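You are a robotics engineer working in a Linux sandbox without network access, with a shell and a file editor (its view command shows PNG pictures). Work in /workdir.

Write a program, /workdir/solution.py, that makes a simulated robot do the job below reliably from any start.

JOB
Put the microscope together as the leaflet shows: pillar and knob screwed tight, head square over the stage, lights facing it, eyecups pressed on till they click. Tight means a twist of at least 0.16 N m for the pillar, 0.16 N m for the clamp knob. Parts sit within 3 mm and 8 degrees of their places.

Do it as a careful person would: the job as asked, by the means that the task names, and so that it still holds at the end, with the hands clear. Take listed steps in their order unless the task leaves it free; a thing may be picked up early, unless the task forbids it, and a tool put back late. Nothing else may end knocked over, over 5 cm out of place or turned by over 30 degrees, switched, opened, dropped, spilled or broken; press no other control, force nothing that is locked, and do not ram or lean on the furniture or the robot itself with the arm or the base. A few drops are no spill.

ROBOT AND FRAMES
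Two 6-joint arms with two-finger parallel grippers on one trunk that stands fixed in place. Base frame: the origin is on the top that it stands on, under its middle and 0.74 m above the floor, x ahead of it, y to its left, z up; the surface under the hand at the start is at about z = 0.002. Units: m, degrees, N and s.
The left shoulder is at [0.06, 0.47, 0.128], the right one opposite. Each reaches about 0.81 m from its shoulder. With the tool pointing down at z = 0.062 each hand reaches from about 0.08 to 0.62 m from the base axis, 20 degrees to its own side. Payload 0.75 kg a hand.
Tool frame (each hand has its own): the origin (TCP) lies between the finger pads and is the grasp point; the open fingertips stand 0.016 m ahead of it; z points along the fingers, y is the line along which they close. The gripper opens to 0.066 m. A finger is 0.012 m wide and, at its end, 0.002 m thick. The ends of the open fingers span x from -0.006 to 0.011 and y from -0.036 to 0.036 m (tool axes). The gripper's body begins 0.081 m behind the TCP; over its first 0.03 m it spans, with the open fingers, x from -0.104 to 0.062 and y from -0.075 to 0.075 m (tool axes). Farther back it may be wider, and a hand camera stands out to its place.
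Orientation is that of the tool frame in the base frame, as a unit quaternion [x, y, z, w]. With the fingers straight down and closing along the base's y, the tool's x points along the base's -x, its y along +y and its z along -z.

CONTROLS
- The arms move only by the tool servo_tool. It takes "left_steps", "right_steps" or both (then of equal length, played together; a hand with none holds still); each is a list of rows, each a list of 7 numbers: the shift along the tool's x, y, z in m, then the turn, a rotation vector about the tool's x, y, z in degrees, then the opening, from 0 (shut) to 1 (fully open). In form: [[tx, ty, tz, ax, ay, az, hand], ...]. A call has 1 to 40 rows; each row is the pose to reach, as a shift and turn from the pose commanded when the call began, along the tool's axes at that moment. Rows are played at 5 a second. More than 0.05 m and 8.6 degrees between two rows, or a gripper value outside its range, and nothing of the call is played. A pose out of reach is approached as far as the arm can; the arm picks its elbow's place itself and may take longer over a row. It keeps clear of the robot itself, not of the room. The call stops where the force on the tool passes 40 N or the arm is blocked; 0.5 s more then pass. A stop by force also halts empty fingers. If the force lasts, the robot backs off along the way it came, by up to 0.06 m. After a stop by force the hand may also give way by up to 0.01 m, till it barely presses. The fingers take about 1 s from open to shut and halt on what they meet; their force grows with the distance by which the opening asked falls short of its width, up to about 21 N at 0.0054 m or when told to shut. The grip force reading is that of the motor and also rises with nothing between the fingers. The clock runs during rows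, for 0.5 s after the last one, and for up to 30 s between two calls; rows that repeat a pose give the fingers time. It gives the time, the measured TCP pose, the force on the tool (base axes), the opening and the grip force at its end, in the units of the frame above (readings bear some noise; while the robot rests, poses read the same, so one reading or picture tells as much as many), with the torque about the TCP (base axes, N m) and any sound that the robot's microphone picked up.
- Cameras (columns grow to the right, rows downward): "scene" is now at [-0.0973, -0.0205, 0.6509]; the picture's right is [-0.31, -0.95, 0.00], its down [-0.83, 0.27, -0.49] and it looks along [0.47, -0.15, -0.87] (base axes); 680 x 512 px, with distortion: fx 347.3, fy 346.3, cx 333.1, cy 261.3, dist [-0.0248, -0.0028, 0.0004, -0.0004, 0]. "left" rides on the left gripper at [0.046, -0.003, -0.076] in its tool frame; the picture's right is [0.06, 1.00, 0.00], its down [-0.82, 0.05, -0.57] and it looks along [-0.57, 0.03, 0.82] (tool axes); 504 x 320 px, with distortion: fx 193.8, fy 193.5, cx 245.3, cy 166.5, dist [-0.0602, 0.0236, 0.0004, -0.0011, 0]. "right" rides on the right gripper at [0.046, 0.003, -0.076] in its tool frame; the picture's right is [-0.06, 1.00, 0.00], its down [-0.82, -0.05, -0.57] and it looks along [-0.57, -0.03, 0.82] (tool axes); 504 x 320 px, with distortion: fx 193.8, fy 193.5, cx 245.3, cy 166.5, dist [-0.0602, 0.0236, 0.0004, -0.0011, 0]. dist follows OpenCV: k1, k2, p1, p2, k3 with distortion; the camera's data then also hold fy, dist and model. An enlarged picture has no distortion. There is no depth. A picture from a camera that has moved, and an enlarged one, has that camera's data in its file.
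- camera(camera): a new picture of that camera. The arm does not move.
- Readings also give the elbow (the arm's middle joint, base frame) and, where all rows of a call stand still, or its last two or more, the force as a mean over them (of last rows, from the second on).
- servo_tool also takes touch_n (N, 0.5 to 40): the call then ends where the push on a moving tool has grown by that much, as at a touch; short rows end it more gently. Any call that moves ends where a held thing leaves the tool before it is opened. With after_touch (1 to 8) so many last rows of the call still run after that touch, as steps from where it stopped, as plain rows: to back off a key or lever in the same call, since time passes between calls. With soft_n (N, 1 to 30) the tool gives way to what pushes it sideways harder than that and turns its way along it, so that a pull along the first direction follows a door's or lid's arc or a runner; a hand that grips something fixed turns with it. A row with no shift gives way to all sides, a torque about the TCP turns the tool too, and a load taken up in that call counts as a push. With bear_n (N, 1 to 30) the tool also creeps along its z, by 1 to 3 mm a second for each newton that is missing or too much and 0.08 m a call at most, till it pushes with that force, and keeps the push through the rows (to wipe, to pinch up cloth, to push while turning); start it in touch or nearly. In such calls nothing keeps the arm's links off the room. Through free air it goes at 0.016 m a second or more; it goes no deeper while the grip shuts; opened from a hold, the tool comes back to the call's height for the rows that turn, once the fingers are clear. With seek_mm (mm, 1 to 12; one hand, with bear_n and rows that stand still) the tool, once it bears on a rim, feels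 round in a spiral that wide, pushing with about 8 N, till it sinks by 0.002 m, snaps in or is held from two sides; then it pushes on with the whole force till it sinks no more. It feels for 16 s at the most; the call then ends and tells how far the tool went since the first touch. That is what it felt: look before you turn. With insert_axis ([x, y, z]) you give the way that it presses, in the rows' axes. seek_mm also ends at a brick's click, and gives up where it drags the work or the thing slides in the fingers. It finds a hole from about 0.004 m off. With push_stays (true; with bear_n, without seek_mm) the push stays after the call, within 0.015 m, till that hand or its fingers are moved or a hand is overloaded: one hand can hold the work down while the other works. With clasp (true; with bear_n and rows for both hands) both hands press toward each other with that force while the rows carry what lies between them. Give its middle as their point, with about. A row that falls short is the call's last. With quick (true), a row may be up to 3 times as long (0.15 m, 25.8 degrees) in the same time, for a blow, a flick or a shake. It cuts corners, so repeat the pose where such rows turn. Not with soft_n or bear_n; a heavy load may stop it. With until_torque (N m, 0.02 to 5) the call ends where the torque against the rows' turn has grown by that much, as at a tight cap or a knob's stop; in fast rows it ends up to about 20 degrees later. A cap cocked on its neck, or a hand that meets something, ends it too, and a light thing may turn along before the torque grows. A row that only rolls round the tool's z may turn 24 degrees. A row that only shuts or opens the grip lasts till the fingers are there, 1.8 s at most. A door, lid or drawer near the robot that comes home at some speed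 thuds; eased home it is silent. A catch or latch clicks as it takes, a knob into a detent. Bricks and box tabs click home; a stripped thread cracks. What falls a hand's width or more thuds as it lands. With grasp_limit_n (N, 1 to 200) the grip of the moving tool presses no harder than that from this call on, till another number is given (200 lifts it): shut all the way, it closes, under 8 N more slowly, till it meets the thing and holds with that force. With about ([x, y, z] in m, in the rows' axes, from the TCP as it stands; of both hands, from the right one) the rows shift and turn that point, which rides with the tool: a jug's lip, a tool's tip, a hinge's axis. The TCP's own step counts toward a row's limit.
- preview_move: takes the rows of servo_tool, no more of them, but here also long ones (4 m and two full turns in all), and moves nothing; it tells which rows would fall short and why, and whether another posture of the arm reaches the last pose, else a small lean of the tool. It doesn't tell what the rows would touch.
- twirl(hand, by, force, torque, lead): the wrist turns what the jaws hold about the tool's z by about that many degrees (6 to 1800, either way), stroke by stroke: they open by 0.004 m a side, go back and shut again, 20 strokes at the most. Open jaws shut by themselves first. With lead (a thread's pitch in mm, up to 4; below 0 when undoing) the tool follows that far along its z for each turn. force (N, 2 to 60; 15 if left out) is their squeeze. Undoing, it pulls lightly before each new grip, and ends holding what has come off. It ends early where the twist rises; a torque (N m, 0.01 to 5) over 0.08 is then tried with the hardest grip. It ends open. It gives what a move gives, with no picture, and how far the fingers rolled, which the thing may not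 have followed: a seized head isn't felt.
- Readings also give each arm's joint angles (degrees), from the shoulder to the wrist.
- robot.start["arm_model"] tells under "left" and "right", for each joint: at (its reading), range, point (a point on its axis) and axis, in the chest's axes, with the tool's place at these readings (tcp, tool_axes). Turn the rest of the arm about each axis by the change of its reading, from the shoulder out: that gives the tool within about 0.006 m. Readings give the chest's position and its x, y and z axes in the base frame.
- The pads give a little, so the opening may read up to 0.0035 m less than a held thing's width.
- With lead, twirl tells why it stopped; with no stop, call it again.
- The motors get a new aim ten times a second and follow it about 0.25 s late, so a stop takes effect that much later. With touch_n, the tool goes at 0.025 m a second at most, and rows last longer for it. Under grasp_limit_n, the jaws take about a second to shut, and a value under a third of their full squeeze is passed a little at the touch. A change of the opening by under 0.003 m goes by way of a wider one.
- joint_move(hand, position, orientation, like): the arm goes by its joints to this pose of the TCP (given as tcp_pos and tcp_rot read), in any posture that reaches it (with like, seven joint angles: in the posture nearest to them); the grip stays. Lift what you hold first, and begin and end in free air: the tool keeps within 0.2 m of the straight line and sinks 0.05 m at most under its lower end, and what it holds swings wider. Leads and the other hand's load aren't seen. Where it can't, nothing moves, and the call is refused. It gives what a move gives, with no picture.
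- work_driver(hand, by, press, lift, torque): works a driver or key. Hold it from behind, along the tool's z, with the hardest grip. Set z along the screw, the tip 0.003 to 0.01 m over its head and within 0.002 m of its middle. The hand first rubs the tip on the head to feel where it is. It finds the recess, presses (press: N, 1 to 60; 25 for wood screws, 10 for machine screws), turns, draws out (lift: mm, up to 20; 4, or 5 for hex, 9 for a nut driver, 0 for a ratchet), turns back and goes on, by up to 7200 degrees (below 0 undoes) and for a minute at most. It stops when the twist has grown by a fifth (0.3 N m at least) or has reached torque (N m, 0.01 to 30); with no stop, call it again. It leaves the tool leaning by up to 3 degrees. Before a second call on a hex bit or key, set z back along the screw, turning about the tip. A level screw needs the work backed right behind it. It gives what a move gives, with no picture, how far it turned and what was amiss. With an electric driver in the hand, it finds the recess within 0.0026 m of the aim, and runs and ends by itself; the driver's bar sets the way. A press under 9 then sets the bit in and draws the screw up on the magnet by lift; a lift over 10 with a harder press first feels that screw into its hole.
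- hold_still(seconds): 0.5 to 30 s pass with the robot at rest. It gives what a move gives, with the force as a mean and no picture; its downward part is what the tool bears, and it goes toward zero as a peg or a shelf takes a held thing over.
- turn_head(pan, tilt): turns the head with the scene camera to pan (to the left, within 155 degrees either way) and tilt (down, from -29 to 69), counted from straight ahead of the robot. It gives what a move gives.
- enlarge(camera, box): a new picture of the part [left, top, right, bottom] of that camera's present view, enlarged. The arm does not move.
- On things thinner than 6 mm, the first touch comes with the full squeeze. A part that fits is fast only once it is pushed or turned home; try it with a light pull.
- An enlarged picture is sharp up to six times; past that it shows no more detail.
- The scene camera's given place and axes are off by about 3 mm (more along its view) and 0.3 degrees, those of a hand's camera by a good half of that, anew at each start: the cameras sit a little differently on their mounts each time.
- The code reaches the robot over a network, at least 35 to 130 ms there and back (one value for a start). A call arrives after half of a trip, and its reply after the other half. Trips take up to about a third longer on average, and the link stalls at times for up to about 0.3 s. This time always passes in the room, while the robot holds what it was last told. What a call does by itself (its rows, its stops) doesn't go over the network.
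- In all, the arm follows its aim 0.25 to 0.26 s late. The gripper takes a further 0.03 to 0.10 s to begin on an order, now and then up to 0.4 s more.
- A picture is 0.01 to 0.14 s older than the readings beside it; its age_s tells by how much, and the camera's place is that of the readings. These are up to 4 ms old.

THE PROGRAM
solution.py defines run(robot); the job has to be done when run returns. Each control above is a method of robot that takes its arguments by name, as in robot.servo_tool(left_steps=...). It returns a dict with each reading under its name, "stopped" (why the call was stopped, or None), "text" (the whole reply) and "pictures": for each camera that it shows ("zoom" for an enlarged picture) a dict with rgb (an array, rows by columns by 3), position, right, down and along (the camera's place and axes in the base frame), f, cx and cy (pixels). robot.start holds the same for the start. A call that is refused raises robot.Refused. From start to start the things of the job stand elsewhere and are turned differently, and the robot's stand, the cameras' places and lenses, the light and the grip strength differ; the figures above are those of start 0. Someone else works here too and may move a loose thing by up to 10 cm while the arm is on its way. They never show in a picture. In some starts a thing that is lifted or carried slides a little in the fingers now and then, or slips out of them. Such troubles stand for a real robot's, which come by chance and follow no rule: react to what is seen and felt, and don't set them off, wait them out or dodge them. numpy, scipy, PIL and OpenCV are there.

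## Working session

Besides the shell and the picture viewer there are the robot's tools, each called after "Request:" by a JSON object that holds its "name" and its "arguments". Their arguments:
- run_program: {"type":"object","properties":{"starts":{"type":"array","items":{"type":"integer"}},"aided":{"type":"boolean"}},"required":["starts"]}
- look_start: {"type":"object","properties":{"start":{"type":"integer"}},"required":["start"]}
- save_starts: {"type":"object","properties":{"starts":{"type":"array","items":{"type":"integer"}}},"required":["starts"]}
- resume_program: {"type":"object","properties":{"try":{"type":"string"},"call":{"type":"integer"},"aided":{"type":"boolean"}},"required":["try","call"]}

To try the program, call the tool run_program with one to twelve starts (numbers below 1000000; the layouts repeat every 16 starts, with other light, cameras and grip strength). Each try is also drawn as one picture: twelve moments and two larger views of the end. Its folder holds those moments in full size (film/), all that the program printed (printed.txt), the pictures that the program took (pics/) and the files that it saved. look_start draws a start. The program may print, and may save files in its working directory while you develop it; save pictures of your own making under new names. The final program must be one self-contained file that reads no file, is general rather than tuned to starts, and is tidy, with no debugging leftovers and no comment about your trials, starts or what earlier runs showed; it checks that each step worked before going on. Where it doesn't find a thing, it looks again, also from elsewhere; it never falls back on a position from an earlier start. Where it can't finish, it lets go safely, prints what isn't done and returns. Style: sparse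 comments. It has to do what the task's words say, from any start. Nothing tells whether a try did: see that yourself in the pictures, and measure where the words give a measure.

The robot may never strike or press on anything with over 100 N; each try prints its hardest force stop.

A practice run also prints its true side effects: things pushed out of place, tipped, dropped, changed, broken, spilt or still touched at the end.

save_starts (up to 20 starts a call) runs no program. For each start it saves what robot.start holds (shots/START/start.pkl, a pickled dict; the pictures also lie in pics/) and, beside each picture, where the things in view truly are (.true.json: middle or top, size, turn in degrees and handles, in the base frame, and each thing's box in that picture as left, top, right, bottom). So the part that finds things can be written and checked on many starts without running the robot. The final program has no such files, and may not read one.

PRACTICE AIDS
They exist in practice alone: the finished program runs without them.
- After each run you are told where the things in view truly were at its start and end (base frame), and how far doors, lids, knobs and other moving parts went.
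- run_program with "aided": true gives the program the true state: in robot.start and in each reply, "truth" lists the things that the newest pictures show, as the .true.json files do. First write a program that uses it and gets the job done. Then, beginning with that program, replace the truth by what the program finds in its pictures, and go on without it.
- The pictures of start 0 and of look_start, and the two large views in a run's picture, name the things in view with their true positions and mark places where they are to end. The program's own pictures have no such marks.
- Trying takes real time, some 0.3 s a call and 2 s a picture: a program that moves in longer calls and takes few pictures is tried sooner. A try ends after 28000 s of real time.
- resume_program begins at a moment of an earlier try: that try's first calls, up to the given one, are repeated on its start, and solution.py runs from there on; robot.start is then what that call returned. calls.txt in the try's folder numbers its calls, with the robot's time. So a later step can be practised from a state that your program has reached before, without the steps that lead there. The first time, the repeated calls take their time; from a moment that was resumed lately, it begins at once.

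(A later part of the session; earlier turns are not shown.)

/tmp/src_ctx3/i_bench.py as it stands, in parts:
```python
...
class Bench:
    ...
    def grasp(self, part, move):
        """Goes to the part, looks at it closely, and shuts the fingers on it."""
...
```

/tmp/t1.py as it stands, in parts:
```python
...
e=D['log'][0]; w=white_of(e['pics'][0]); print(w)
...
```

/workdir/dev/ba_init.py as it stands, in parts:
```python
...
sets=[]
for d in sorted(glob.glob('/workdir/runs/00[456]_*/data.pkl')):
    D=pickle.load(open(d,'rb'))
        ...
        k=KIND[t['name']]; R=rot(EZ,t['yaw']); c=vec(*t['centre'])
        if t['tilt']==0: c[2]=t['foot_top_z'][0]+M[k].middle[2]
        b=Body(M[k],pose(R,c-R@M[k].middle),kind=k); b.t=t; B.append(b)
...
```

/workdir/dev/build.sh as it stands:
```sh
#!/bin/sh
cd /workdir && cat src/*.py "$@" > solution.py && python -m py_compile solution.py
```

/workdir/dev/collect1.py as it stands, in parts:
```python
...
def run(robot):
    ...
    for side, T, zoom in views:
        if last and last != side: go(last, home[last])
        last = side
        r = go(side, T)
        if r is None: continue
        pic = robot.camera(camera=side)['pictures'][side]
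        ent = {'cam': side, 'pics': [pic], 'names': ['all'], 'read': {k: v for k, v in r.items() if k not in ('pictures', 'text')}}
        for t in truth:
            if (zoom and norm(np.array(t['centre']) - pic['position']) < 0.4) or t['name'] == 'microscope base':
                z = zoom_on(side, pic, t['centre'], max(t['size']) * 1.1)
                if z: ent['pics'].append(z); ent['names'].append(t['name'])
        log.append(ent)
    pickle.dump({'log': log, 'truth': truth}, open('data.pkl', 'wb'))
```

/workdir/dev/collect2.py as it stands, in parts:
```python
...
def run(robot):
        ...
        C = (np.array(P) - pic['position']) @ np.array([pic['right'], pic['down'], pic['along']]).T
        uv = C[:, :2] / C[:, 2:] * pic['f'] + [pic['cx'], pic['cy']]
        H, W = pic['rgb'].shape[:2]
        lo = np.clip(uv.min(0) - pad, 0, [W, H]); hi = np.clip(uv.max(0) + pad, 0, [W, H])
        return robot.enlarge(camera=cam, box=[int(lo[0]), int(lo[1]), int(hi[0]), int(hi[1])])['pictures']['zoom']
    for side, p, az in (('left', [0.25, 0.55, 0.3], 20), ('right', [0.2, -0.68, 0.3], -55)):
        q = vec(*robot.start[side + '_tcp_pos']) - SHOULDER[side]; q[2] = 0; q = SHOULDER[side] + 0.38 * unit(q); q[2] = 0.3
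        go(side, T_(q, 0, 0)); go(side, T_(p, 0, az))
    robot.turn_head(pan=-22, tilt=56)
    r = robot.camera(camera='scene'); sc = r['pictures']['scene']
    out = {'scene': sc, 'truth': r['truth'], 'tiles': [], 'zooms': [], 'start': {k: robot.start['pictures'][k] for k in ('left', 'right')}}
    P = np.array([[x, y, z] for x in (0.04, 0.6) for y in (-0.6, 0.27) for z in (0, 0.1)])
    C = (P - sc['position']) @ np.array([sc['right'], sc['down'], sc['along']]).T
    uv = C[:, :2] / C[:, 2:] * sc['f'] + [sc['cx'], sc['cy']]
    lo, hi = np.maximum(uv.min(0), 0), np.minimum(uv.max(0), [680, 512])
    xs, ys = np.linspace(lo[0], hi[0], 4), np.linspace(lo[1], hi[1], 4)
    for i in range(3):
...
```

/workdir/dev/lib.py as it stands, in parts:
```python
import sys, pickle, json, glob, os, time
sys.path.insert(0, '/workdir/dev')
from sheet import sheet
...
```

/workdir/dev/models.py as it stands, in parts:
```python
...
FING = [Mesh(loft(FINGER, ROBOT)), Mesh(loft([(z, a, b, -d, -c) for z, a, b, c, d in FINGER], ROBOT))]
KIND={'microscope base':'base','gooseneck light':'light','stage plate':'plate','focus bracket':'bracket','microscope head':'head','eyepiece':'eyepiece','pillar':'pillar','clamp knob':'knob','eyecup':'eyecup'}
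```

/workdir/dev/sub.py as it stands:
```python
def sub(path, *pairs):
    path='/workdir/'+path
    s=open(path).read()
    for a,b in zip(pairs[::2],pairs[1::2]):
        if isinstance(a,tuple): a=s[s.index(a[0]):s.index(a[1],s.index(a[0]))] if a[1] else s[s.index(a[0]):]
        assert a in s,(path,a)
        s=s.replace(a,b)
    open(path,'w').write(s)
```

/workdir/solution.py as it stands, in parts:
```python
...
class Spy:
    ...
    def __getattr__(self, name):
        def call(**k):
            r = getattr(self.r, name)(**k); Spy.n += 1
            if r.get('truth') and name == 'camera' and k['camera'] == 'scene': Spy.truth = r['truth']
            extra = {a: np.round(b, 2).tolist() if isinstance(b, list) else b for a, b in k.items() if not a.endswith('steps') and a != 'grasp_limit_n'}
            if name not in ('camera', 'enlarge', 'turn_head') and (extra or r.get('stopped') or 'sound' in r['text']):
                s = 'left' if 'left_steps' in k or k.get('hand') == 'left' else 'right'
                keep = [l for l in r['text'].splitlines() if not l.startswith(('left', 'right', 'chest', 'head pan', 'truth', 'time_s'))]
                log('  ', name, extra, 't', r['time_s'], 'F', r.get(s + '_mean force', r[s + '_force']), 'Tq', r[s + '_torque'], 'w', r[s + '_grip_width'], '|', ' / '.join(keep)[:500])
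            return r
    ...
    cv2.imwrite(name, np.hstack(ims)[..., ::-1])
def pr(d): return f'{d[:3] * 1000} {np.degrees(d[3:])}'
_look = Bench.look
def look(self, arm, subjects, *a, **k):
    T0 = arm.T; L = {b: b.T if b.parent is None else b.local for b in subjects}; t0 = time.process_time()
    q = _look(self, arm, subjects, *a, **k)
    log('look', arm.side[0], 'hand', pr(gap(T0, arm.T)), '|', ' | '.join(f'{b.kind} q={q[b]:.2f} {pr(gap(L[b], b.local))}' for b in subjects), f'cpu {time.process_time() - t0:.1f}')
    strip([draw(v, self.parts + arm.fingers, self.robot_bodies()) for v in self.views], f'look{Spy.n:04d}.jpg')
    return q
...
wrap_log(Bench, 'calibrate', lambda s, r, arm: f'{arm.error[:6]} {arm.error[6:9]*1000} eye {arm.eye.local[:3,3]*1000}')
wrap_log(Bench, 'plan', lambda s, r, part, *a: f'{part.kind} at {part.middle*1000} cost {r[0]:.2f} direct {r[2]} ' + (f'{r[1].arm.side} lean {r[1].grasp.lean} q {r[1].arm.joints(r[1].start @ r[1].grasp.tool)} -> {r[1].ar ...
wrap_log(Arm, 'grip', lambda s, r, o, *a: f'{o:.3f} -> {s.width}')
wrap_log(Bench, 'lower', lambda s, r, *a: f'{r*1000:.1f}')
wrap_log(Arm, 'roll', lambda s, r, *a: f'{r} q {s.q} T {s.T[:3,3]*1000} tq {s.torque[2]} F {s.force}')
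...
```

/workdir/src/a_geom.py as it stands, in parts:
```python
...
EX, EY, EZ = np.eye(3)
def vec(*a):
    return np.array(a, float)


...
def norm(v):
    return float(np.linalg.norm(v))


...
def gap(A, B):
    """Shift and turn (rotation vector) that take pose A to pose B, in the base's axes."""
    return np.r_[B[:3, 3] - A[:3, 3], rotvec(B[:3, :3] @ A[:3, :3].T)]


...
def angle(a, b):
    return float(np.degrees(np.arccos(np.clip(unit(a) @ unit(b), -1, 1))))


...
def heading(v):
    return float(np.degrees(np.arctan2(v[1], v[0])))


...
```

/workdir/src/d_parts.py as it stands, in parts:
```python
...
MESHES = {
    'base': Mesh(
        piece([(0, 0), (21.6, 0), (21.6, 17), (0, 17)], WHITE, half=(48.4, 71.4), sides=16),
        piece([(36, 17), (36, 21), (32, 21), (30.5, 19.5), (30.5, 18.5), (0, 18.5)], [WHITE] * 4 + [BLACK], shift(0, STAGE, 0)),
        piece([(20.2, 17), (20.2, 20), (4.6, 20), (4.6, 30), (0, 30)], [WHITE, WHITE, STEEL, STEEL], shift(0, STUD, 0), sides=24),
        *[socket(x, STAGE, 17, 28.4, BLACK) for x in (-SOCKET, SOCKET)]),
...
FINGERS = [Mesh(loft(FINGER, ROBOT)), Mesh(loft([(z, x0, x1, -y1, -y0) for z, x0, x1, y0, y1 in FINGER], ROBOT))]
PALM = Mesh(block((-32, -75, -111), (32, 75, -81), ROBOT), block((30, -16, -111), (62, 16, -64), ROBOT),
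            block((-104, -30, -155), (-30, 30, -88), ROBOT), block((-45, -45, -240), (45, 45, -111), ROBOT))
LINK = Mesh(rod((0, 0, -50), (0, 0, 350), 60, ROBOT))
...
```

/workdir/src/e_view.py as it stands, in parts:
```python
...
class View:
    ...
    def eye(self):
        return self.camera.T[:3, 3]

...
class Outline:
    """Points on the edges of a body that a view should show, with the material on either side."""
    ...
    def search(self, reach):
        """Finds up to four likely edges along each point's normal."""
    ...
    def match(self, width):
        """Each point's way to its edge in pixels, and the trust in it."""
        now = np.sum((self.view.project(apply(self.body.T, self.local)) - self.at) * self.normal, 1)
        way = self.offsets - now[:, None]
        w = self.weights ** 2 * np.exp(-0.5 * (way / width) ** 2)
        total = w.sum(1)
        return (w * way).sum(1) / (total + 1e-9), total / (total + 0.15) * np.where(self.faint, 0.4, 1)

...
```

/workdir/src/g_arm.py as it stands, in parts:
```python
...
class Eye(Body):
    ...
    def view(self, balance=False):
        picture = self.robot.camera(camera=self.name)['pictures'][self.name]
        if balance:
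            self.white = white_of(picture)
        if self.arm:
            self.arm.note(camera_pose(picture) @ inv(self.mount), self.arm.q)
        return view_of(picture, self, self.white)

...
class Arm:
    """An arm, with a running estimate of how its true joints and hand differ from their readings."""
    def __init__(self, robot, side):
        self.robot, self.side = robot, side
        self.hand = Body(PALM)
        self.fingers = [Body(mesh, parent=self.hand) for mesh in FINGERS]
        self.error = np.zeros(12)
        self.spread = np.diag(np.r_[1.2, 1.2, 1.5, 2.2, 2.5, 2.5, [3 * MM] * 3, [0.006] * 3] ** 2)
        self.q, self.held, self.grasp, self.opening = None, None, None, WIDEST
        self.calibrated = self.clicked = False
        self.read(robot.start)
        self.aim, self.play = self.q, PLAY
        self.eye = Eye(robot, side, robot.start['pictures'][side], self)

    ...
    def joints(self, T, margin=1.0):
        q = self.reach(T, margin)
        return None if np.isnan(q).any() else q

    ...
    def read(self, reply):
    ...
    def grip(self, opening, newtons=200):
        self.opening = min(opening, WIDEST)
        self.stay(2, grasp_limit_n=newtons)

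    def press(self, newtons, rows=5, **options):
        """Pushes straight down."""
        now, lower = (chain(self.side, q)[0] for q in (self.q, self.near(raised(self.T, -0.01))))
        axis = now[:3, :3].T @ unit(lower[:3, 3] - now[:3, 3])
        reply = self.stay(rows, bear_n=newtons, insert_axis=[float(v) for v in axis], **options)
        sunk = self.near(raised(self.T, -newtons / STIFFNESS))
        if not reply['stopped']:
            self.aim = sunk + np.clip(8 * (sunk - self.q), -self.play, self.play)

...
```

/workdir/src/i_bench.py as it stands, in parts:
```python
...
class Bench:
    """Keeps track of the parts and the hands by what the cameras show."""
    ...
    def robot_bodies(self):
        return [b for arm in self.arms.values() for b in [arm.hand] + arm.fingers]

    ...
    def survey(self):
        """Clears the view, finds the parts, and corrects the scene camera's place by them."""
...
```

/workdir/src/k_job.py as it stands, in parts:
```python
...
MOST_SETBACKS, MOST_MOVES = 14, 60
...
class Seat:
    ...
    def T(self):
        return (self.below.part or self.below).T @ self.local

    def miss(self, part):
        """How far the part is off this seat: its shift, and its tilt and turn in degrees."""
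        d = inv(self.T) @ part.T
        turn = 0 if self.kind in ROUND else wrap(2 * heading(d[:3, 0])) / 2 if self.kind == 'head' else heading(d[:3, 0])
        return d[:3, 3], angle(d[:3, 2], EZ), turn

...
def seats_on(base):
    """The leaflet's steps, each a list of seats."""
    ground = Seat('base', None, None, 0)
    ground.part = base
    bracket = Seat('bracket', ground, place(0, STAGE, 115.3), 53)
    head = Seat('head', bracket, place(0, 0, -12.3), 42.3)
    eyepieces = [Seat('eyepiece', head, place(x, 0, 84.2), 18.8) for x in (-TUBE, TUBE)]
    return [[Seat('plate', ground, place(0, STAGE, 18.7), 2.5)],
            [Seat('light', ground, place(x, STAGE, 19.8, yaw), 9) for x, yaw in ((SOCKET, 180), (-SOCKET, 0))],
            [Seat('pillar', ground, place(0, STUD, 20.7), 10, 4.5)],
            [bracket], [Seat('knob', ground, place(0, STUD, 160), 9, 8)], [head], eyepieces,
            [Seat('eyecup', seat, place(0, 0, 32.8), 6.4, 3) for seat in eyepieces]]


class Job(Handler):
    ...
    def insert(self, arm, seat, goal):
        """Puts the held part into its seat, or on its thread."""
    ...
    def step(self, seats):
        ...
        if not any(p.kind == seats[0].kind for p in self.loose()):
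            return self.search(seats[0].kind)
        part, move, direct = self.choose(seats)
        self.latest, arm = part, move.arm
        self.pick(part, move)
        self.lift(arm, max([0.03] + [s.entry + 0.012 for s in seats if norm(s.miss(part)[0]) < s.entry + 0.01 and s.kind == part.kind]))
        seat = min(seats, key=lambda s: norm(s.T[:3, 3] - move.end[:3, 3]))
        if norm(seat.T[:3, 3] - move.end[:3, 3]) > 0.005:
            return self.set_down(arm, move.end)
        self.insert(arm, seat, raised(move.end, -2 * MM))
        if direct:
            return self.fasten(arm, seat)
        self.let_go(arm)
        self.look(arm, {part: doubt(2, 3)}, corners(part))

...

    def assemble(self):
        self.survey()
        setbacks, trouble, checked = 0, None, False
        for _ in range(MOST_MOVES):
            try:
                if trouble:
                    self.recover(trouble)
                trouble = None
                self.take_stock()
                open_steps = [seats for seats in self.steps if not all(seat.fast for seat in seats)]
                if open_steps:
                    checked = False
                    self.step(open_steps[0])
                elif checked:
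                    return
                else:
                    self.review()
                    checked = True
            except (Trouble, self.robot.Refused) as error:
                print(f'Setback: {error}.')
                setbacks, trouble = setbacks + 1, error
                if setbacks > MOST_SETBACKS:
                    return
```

```bash
cd /workdir; cat > /tmp/e.py <<'EOF'
import sys; sys.path.insert(0,'/workdir/dev')
from sub import sub
sub('src/k_job.py', '''    def assemble(self):
        self.survey()
''', '''    def assemble(self):
''', '''                if setbacks > MOST_SETBACKS:
                    return
''', '''                if setbacks > MOST_SETBACKS:
                    return

    def leave(self):
        """Empties the hands and takes them away."""
        for arm in self.arms.values():
            for action in self.withdraw, self.put_aside, self.park:
                try:
                    if arm.held or action == self.park:
                        action(arm)
                except (Trouble, self.robot.Refused) as error:
                    print(f'While leaving: {error}.')


def run(robot):
    job = Job(robot)
    try:
        job.survey()
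        job.assemble()
        job.leave()
    except (Trouble, robot.Refused) as error:
        print(f'Could not begin: {error}.')
    undone = [seat.kind for seat in job.seats if not seat.fast]
    print('Not fitted: ' + ', '.join(undone) + '.' if undone else 'The microscope is put together.')
''')
EOF
python /tmp/e.py
cat > dev/hook.py <<'EOF'


# ---- development only
import pickle, os, time, glob, traceback
np.set_printoptions(precision=1, suppress=True, linewidth=200)
KIND={'microscope base':'base','gooseneck light':'light','stage plate':'plate','focus bracket':'bracket','microscope head':'head','eyepiece':'eyepiece','pillar':'pillar','clamp knob':'knob','eyecup':'eyecup'}
LOG = open('log.txt', 'w')
def log(*a): print(f'[{Spy.n} {Spy.t:.0f}s]', *a, file=LOG, flush=True)
class Spy:
    n = 0; t = 0; truth = []; views = []
    def __init__(self, robot): self.r = robot; self.start = robot.start; self.Refused = robot.Refused
    def __getattr__(self, name):
        def call(**k):
            try: r = getattr(self.r, name)(**k)
            except self.Refused as e:
                Spy.n += 1; log('REFUSED', name, e); raise
            Spy.n += 1; Spy.t = r.get('time_s', Spy.t)
            if r.get('truth') and k.get('camera') == 'scene':
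                Spy.truth = r['truth']
            if name not in ('camera', 'enlarge', 'turn_head'):
                extra = {a: np.round(b, 2).tolist() if isinstance(b, list) else b for a, b in k.items() if not a.endswith('steps') and a not in ('grasp_limit_n', 'insert_axis')}
                s = 'left' if 'left_steps' in k or k.get('hand') == 'left' else 'right'
                keep = [l for l in r['text'].splitlines() if not l.startswith(('left', 'right', 'chest', 'head pan', 'truth', 'time_s'))]
                if extra or r.get('stopped') or keep:
                    log('    >', name, extra, 'F', r.get(s + '_mean force', r[s + '_force']), 'Tq', r[s + '_torque'], 'w', r[s + '_grip_width'], '|', ' / '.join(keep)[:400])
            return r
        return call
def draw(view, bodies, others=(), k=1):
    im = (np.clip(view.rgb * 0.85, 0, 1) ** 0.7 * 255).astype(np.uint8)
    im = cv2.resize(im, None, fx=k, fy=k, interpolation=cv2.INTER_CUBIC)
    for b in bodies:
        o = Outline(view, b, list(bodies) + list(others), spacing=5, most=500)
        o.search(3)
        for p, t, fa in zip(o.at, o.match(1.2)[1], o.faint):
            cv2.circle(im, tuple(np.round(((p + .5) * k - .5) * 16).astype(int)), 12, ((0, 255, 255) if fa else (0, 255, 0)) if t > .25 else ((255, 0, 255) if fa else (255, 0, 0)), -1, cv2.LINE_AA, 4)
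    return im
def strip(ims, name, h=320):
    ims = [cv2.resize(i, (i.shape[1] * h // i.shape[0], h), interpolation=cv2.INTER_AREA) for i in ims]
    cv2.imwrite(name, np.hstack(ims)[..., ::-1])
def pr(d): return f'{d[:3] * 1000} {np.degrees(d[3:])}'
def wrap_log(cls, name, after=None, before=None):
    f = getattr(cls, name)
    def g(self, *a, **k):
        t0 = time.process_time()
        if before: before(self, *a, **k)
        r = f(self, *a, **k)
        if after:
            cpu = time.process_time() - t0
            log(name, after(self, r, *a), f'cpu {cpu:.0f}' * (cpu > 3))
        return r
    setattr(cls, name, g)
wrap_log(Bench, 'sight', before=lambda s, arm, views, *a: setattr(Spy, 'views', views))
_look = Bench.look
def look(self, arm, subjects, *a, **k):
    T0 = arm.T; L = {b: b.local for b in subjects}; q = None
    try:
        q = _look(self, arm, subjects, *a, **k)
        log('  look', arm.side[0], 'hand', pr(gap(T0, arm.T)), '|', ' | '.join(f'{b.kind} q={q[b]:.2f} {pr(gap(L[b], b.local))}' for b in subjects))
        return q
    finally:
        strip([draw(v, self.parts + arm.fingers, self.robot_bodies()) for v in Spy.views], f'look{Spy.n:04d}{"x" * (q is None)}.jpg')
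Bench.look = look
_map_of = map_of
def map_of(*a):
    Spy.top = _map_of(*a); return Spy.top
def show_map(s, r, *a):
    strip([draw(Spy.top, s.parts, s.robot_bodies())], f'map{Spy.n:04d}.jpg', 800)
    return 'missing ' + str([p.kind for p in s.missing])
def mv(m): return f'{m.arm.side} lean {m.grasp.lean} depth {m.grasp.depth} open {m.grasp.opening*1000:.0f} ' + (f'q {m.arm.joints(m.start @ m.grasp.tool)}' if m.start is not None else '') + (f' -> {m.arm.joints(m.end @ m.grasp.tool)} end {m.end[:3,3]*1000}' if m.end is not None else '') if m.arm else 'none'
def truth(bench, parts):
    if not Spy.truth: return
    bench.robot.camera(camera='scene')
    for p in parts:
        ts = [t for t in Spy.truth if KIND.get(t['name']) == p.kind]
        if ts:
            t = min(ts, key=lambda t: norm(vec(*t['centre']) - p.middle))
            log('      truth', p.kind, 'est-true', (p.middle - t['centre']) * 1000, 'true', t['centre'], 'yaw', t.get('yaw'), f'(est {heading(p.T[:3,0]):.1f})', 'tilt', t.get('tilt'), f'(est {angle(p.T[:3,2],EZ):.1f})', t.get('foot_top_z'))
for n in 'survey', 'review', 'search': wrap_log(Bench, n, show_map)
wrap_log(Bench, 'calibrate', lambda s, r, arm: f'{arm.side} {arm.error[:6]} {arm.error[6:9]*1000} eye {arm.eye.local[:3,3]*1000}')
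wrap_log(Bench, 'inspect', lambda s, r, p: truth(s, [p]))
wrap_log(Handler, 'plan', lambda s, r, part, *a: f'{part.kind} at {part.middle*1000} cost {r[0]:.2f} direct {r[2]} ' + mv(r[1]))
wrap_log(Handler, 'aside', lambda s, r, part, *a: f'{part.kind} at {part.middle*1000} ' + mv(r))
wrap_log(Handler, 'pick', lambda s, r, part, m: f'{part.kind} width {m.arm.width*1000:.1f} of {m.grasp.width*1000:.1f}')
wrap_log(Handler, 'lower', lambda s, r, *a: f'{r*1000:.1f}', before=lambda s, arm, *a, **k: (log('  before lower: in hand', arm.held.local[:3,3]*1000, np.degrees(np.arcsin(arm.held.local[:2,2]))), truth(s, [arm.held, s.base])))
wrap_log(Handler, 'set_down', lambda s, r, arm, T: truth(s, [s.latest]))
wrap_log(Job, 'catches', lambda s, r, *a: r)
wrap_log(Job, 'click', lambda s, r, *a: r)
wrap_log(Job, 'screw', lambda s, r, *a: r)
wrap_log(Job, 'fasten', lambda s, r, arm, seat: (truth(s, [seat.part, s.base]), seat.kind, seat.miss(seat.part)[0] * 1000, np.round(seat.miss(seat.part)[1:], 1))[1:])
wrap_log(Job, 'recover', before=lambda s, e: log('RECOVER', repr(e), '\n' + ''.join(traceback.format_tb(e.__traceback__)[-3:])))
wrap_log(Job, 'step', before=lambda s, seats: (log('==== STEP', seats[0].kind), save(s, 'step_' + seats[0].kind)))
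wrap_log(Arm, 'roll', lambda s, r, *a: f'{r} q5 {s.q[5]:.0f} T {s.T[:3,3]*1000} tq {s.torque[2]} F {s.force} w {s.width*1000:.1f}')
_glide = Arm.glide
def glide(self, T, *a, **k):
    d0 = gap(self.T, T); _glide(self, T, *a, **k); log('      glide', pr(d0), '->', pr(gap(self.T, T)), 'F', self.force)
Arm.glide = glide
ALL_MESHES = dict(MESHES, palm=PALM, f0=FINGERS[0], f1=FINGERS[1], link=LINK)
def save(bench, name):
    class P(pickle.Pickler):
        def persistent_id(self, o):
            if isinstance(o, Spy): return ('robot',)
            if isinstance(o, Mesh): return ('mesh', [k for k, m in ALL_MESHES.items() if m is o][0])
            if isinstance(o, type) and o.__name__ in globals() and globals()[o.__name__] is o and o.__module__ == Bench.__module__: return ('cls', o.__name__)
    with open(f'{name}_{Spy.n}.pkl', 'wb') as f: P(f).dump(bench)
def load(robot, path):
    class U(pickle.Unpickler):
        def persistent_load(self, p): return robot if p[0] == 'robot' else ALL_MESHES[p[1]] if p[0] == 'mesh' else globals()[p[1]]
    path = glob.glob('/workdir/runs/' + path)[0]
    b = U(open(path, 'rb')).load(); Spy.n = int(path.split('_')[-1][:-4])
    r = robot.hold_still(seconds=0.5)
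    for arm in b.arms.values(): arm.read(r)
    return b
RESUME = None
_run = run
def run(robot):
    robot = Spy(robot)
    try:
        if RESUME:
            job = load(robot, RESUME); job.assemble(); job.leave()
        else: _run(robot)
    except Exception:
        log(traceback.format_exc()); raise
    log('END')
EOF
dev/build.sh dev/hook.py && echo ok; head -30 runs/019_start3/calls.txt
```

```text
ok
1 3.9 s servo_tool
2 8.6 s servo_tool
3 10.4 s servo_tool
4 11.6 s turn_head
5 11.7 s camera
6 11.9 s camera
7 12.2 s enlarge
8 12.4 s enlarge
9 12.6 s enlarge
10 12.8 s enlarge
11 13.0 s enlarge
12 13.2 s enlarge
13 13.3 s enlarge
14 13.5 s enlarge
15 13.6 s enlarge
16 43.7 s enlarge
17 60.5 s servo_tool
18 60.6 s camera
19 60.7 s enlarge
20 63.8 s servo_tool
21 64.8 s servo_tool
22 64.9 s camera
23 65.1 s enlarge
24 65.2 s enlarge
```

Request:
{"name": "run_program", "arguments": {"starts": [2,12], "aided": true}}

```text
start 2: the program ran to its end; ended at 1207 s after 1022 calls; force stops 0; side effects: none; picture: runs/020_start2/film.png
truly, at the start (base frame, m): microscope base middle [0.252, -0.19, 0.019], turned -88.0 degrees; gooseneck light middle [0.39, 0.076, 0.009], turned 50.0 degrees; gooseneck light middle [0.49, 0.093, 0.009], turned -2.0 degrees; stage plate middle [0.253, 0.077, 0.006], turned -7.0 degrees; focus bracket middle [0.297, -0.47, 0.025], turned 73.0 degrees; microscope head middle [0.331, -0.36, 0.054], turned 20.0 degrees; eyepiece middle [0.415, -0.03, 0.022], turned 61.0 degrees; eyepiece middle [0.226, -0.361, 0.022], turned 126.0 degrees; pillar middle [0.347, 0.141, 0.076], turned 72.0 degrees; clamp knob middle [0.079, -0.234, 0.012], turned 140.0 degrees; eyecup middle [0.357, -0.074, 0.012], turned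 -84.0 degrees; eyecup middle [0.078, -0.164, 0.01], turned 20.0 degrees; leaflet middle [0.531, 0.42, 0.135], turned -90.0 degrees; leaflet middle [0.518, -0.287, 0.135], turned -89.0 degrees; back cover middle [0.352, 0.34, 0.008], turned -2.0 degrees; keypad middle [0.208, 0.54, 0.015], turned -87.0 degrees
truly, at the end (base frame, m): microscope base middle [0.252, -0.191, 0.019], turned -89.0 degrees; gooseneck light middle [0.217, -0.147, 0.057], turned -89.0 degrees; gooseneck light middle [0.218, -0.237, 0.057], turned 91.0 degrees; stage plate middle [0.217, -0.192, 0.025], turned -24.0 degrees; focus bracket middle [0.259, -0.193, 0.141], turned -87.0 degrees; microscope head middle [0.217, -0.196, 0.159], turned 94.0 degrees; eyepiece middle [0.214, -0.166, 0.212], turned -114.0 degrees; eyepiece middle [0.218, -0.227, 0.211], turned 130.0 degrees; pillar middle [0.314, -0.191, 0.098], turned 117.0 degrees; clamp knob middle [0.314, -0.191, 0.176], turned -80.0 degrees; eyecup middle [0.357, -0.074, 0.012], turned -84.0 degrees; eyecup middle [0.218, -0.227, 0.234], turned 49.0 degrees; keypad middle [0.208, 0.54, 0.015], turned -87.0 degrees; black patch lead middle [0.236, -0.635, 0.003]; black banana plug middle [0.36, -0.613, 0.005], turned -90.0 degrees; earpiece middle [0.254, 0.311, 0.015], turned -90.0 degrees
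Setback: the head does not sit right.
Setback: the eyepiece sits badly in the fingers.
Setback: the eyecup is not fast yet.
Setback: the eyecup is not where it was.
Setback: the eyecup is not where it was.
Setback: the eyecup is not where it was.
Setback: the eyecup is not where it was.
Setback: the eyecup is not where it was.
Setback: the eyecup is not where it was.
Setback: the eyepiece is not where it was.
Setback: the eyepiece is not where it was.
Setback: the eyepiece is not where it was.
Setback: the eyepiece is not where it was.
Setback: the eyepiece is not where it was.
Setback: the eyepiece is not where it was.
Not fitted: eyepiece, eyecup, eyecup.

start 12: the program ran to its end; ended at 703 s after 658 calls; force stops 0; side effects: none; picture: runs/020_start12/film.png
truly, at the start (base frame, m): microscope base middle [0.307, -0.237, 0.019], turned -86.0 degrees; gooseneck light middle [0.154, 0.028, 0.01], turned 48.0 degrees; gooseneck light middle [0.128, -0.177, 0.012], turned 105.0 degrees; stage plate middle [0.108, -0.18, 0.004], turned 108.0 degrees; focus bracket middle [0.284, -0.518, 0.025], turned -98.0 degrees; microscope head middle [0.187, -0.367, 0.054], turned 41.0 degrees; eyepiece middle [0.426, -0.396, 0.022], turned 134.0 degrees; eyepiece middle [0.34, -0.41, 0.022], turned -58.0 degrees; pillar middle [0.426, -0.108, 0.076], turned -140.0 degrees; clamp knob middle [0.158, -0.082, 0.013], turned -100.0 degrees; eyecup middle [0.235, 0.014, 0.012], turned 20.0 degrees; eyecup middle [0.387, -0.001, 0.012], turned -23.0 degrees; keypad middle [0.258, 0.49, 0.015], turned -87.0 degrees; leaflet middle [0.581, 0.37, 0.135], turned -90.0 degrees; display middle [0.258, 0.57, 0.015], turned -94.0 degrees; front shell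 middle [0.402, 0.62, 0.006], turned -4.0 degrees
truly, at the end (base frame, m): microscope base middle [0.307, -0.237, 0.019], turned -86.0 degrees; gooseneck light middle [0.154, 0.028, 0.01], turned 48.0 degrees; gooseneck light middle [0.458, -0.509, 0.01], turned 53.0 degrees; stage plate middle [0.273, -0.239, 0.025], turned 19.0 degrees; focus bracket middle [0.284, -0.518, 0.025], turned -98.0 degrees; microscope head middle [0.244, -0.404, 0.054], turned 0.0 degrees; eyepiece middle [0.426, -0.396, 0.022], turned 134.0 degrees; eyepiece middle [0.34, -0.41, 0.022], turned -58.0 degrees; pillar middle [0.426, -0.108, 0.076], turned -140.0 degrees; clamp knob middle [0.158, -0.082, 0.013], turned -100.0 degrees; eyecup middle [0.235, 0.014, 0.012], turned 20.0 degrees; eyecup middle [0.387, -0.001, 0.012], turned -23.0 degrees; keypad middle [0.258, 0.49, 0.015], turned -87.0 degrees; display middle [0.258, 0.57, 0.015], turned -94.0 degrees; ribbed parts mat middle [0.258, 0.57, 0.008], turned -90.0 degrees; black patch lead middle [0.286, -0.685, 0.003]
Setback: the right arm was stopped: stopped in row 2 (right hand): the held thing left the tool; the commanded pose is now the measured one.
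Setback: the plate sits badly in the fingers.
Setback: the plate does not sit right.
Setback: the plate is not where it was.
Setback: the plate is nowhere to be seen.
Setback: the plate is nowhere to be seen.
Setback: the plate is nowhere to be seen.
Setback: the plate is nowhere to be seen.
Setback: the plate is nowhere to be seen.
Setback: the plate is nowhere to be seen.
Setback: the plate is nowhere to be seen.
Setback: the plate is nowhere to be seen.
Setback: the plate is nowhere to be seen.
Setback: the plate is nowhere to be seen.
Setback: the plate is nowhere to be seen.
Not fitted: plate, light, light, pillar, bracket, knob, head, eyepiece, eyepiece, eyecup, eyecup.
```

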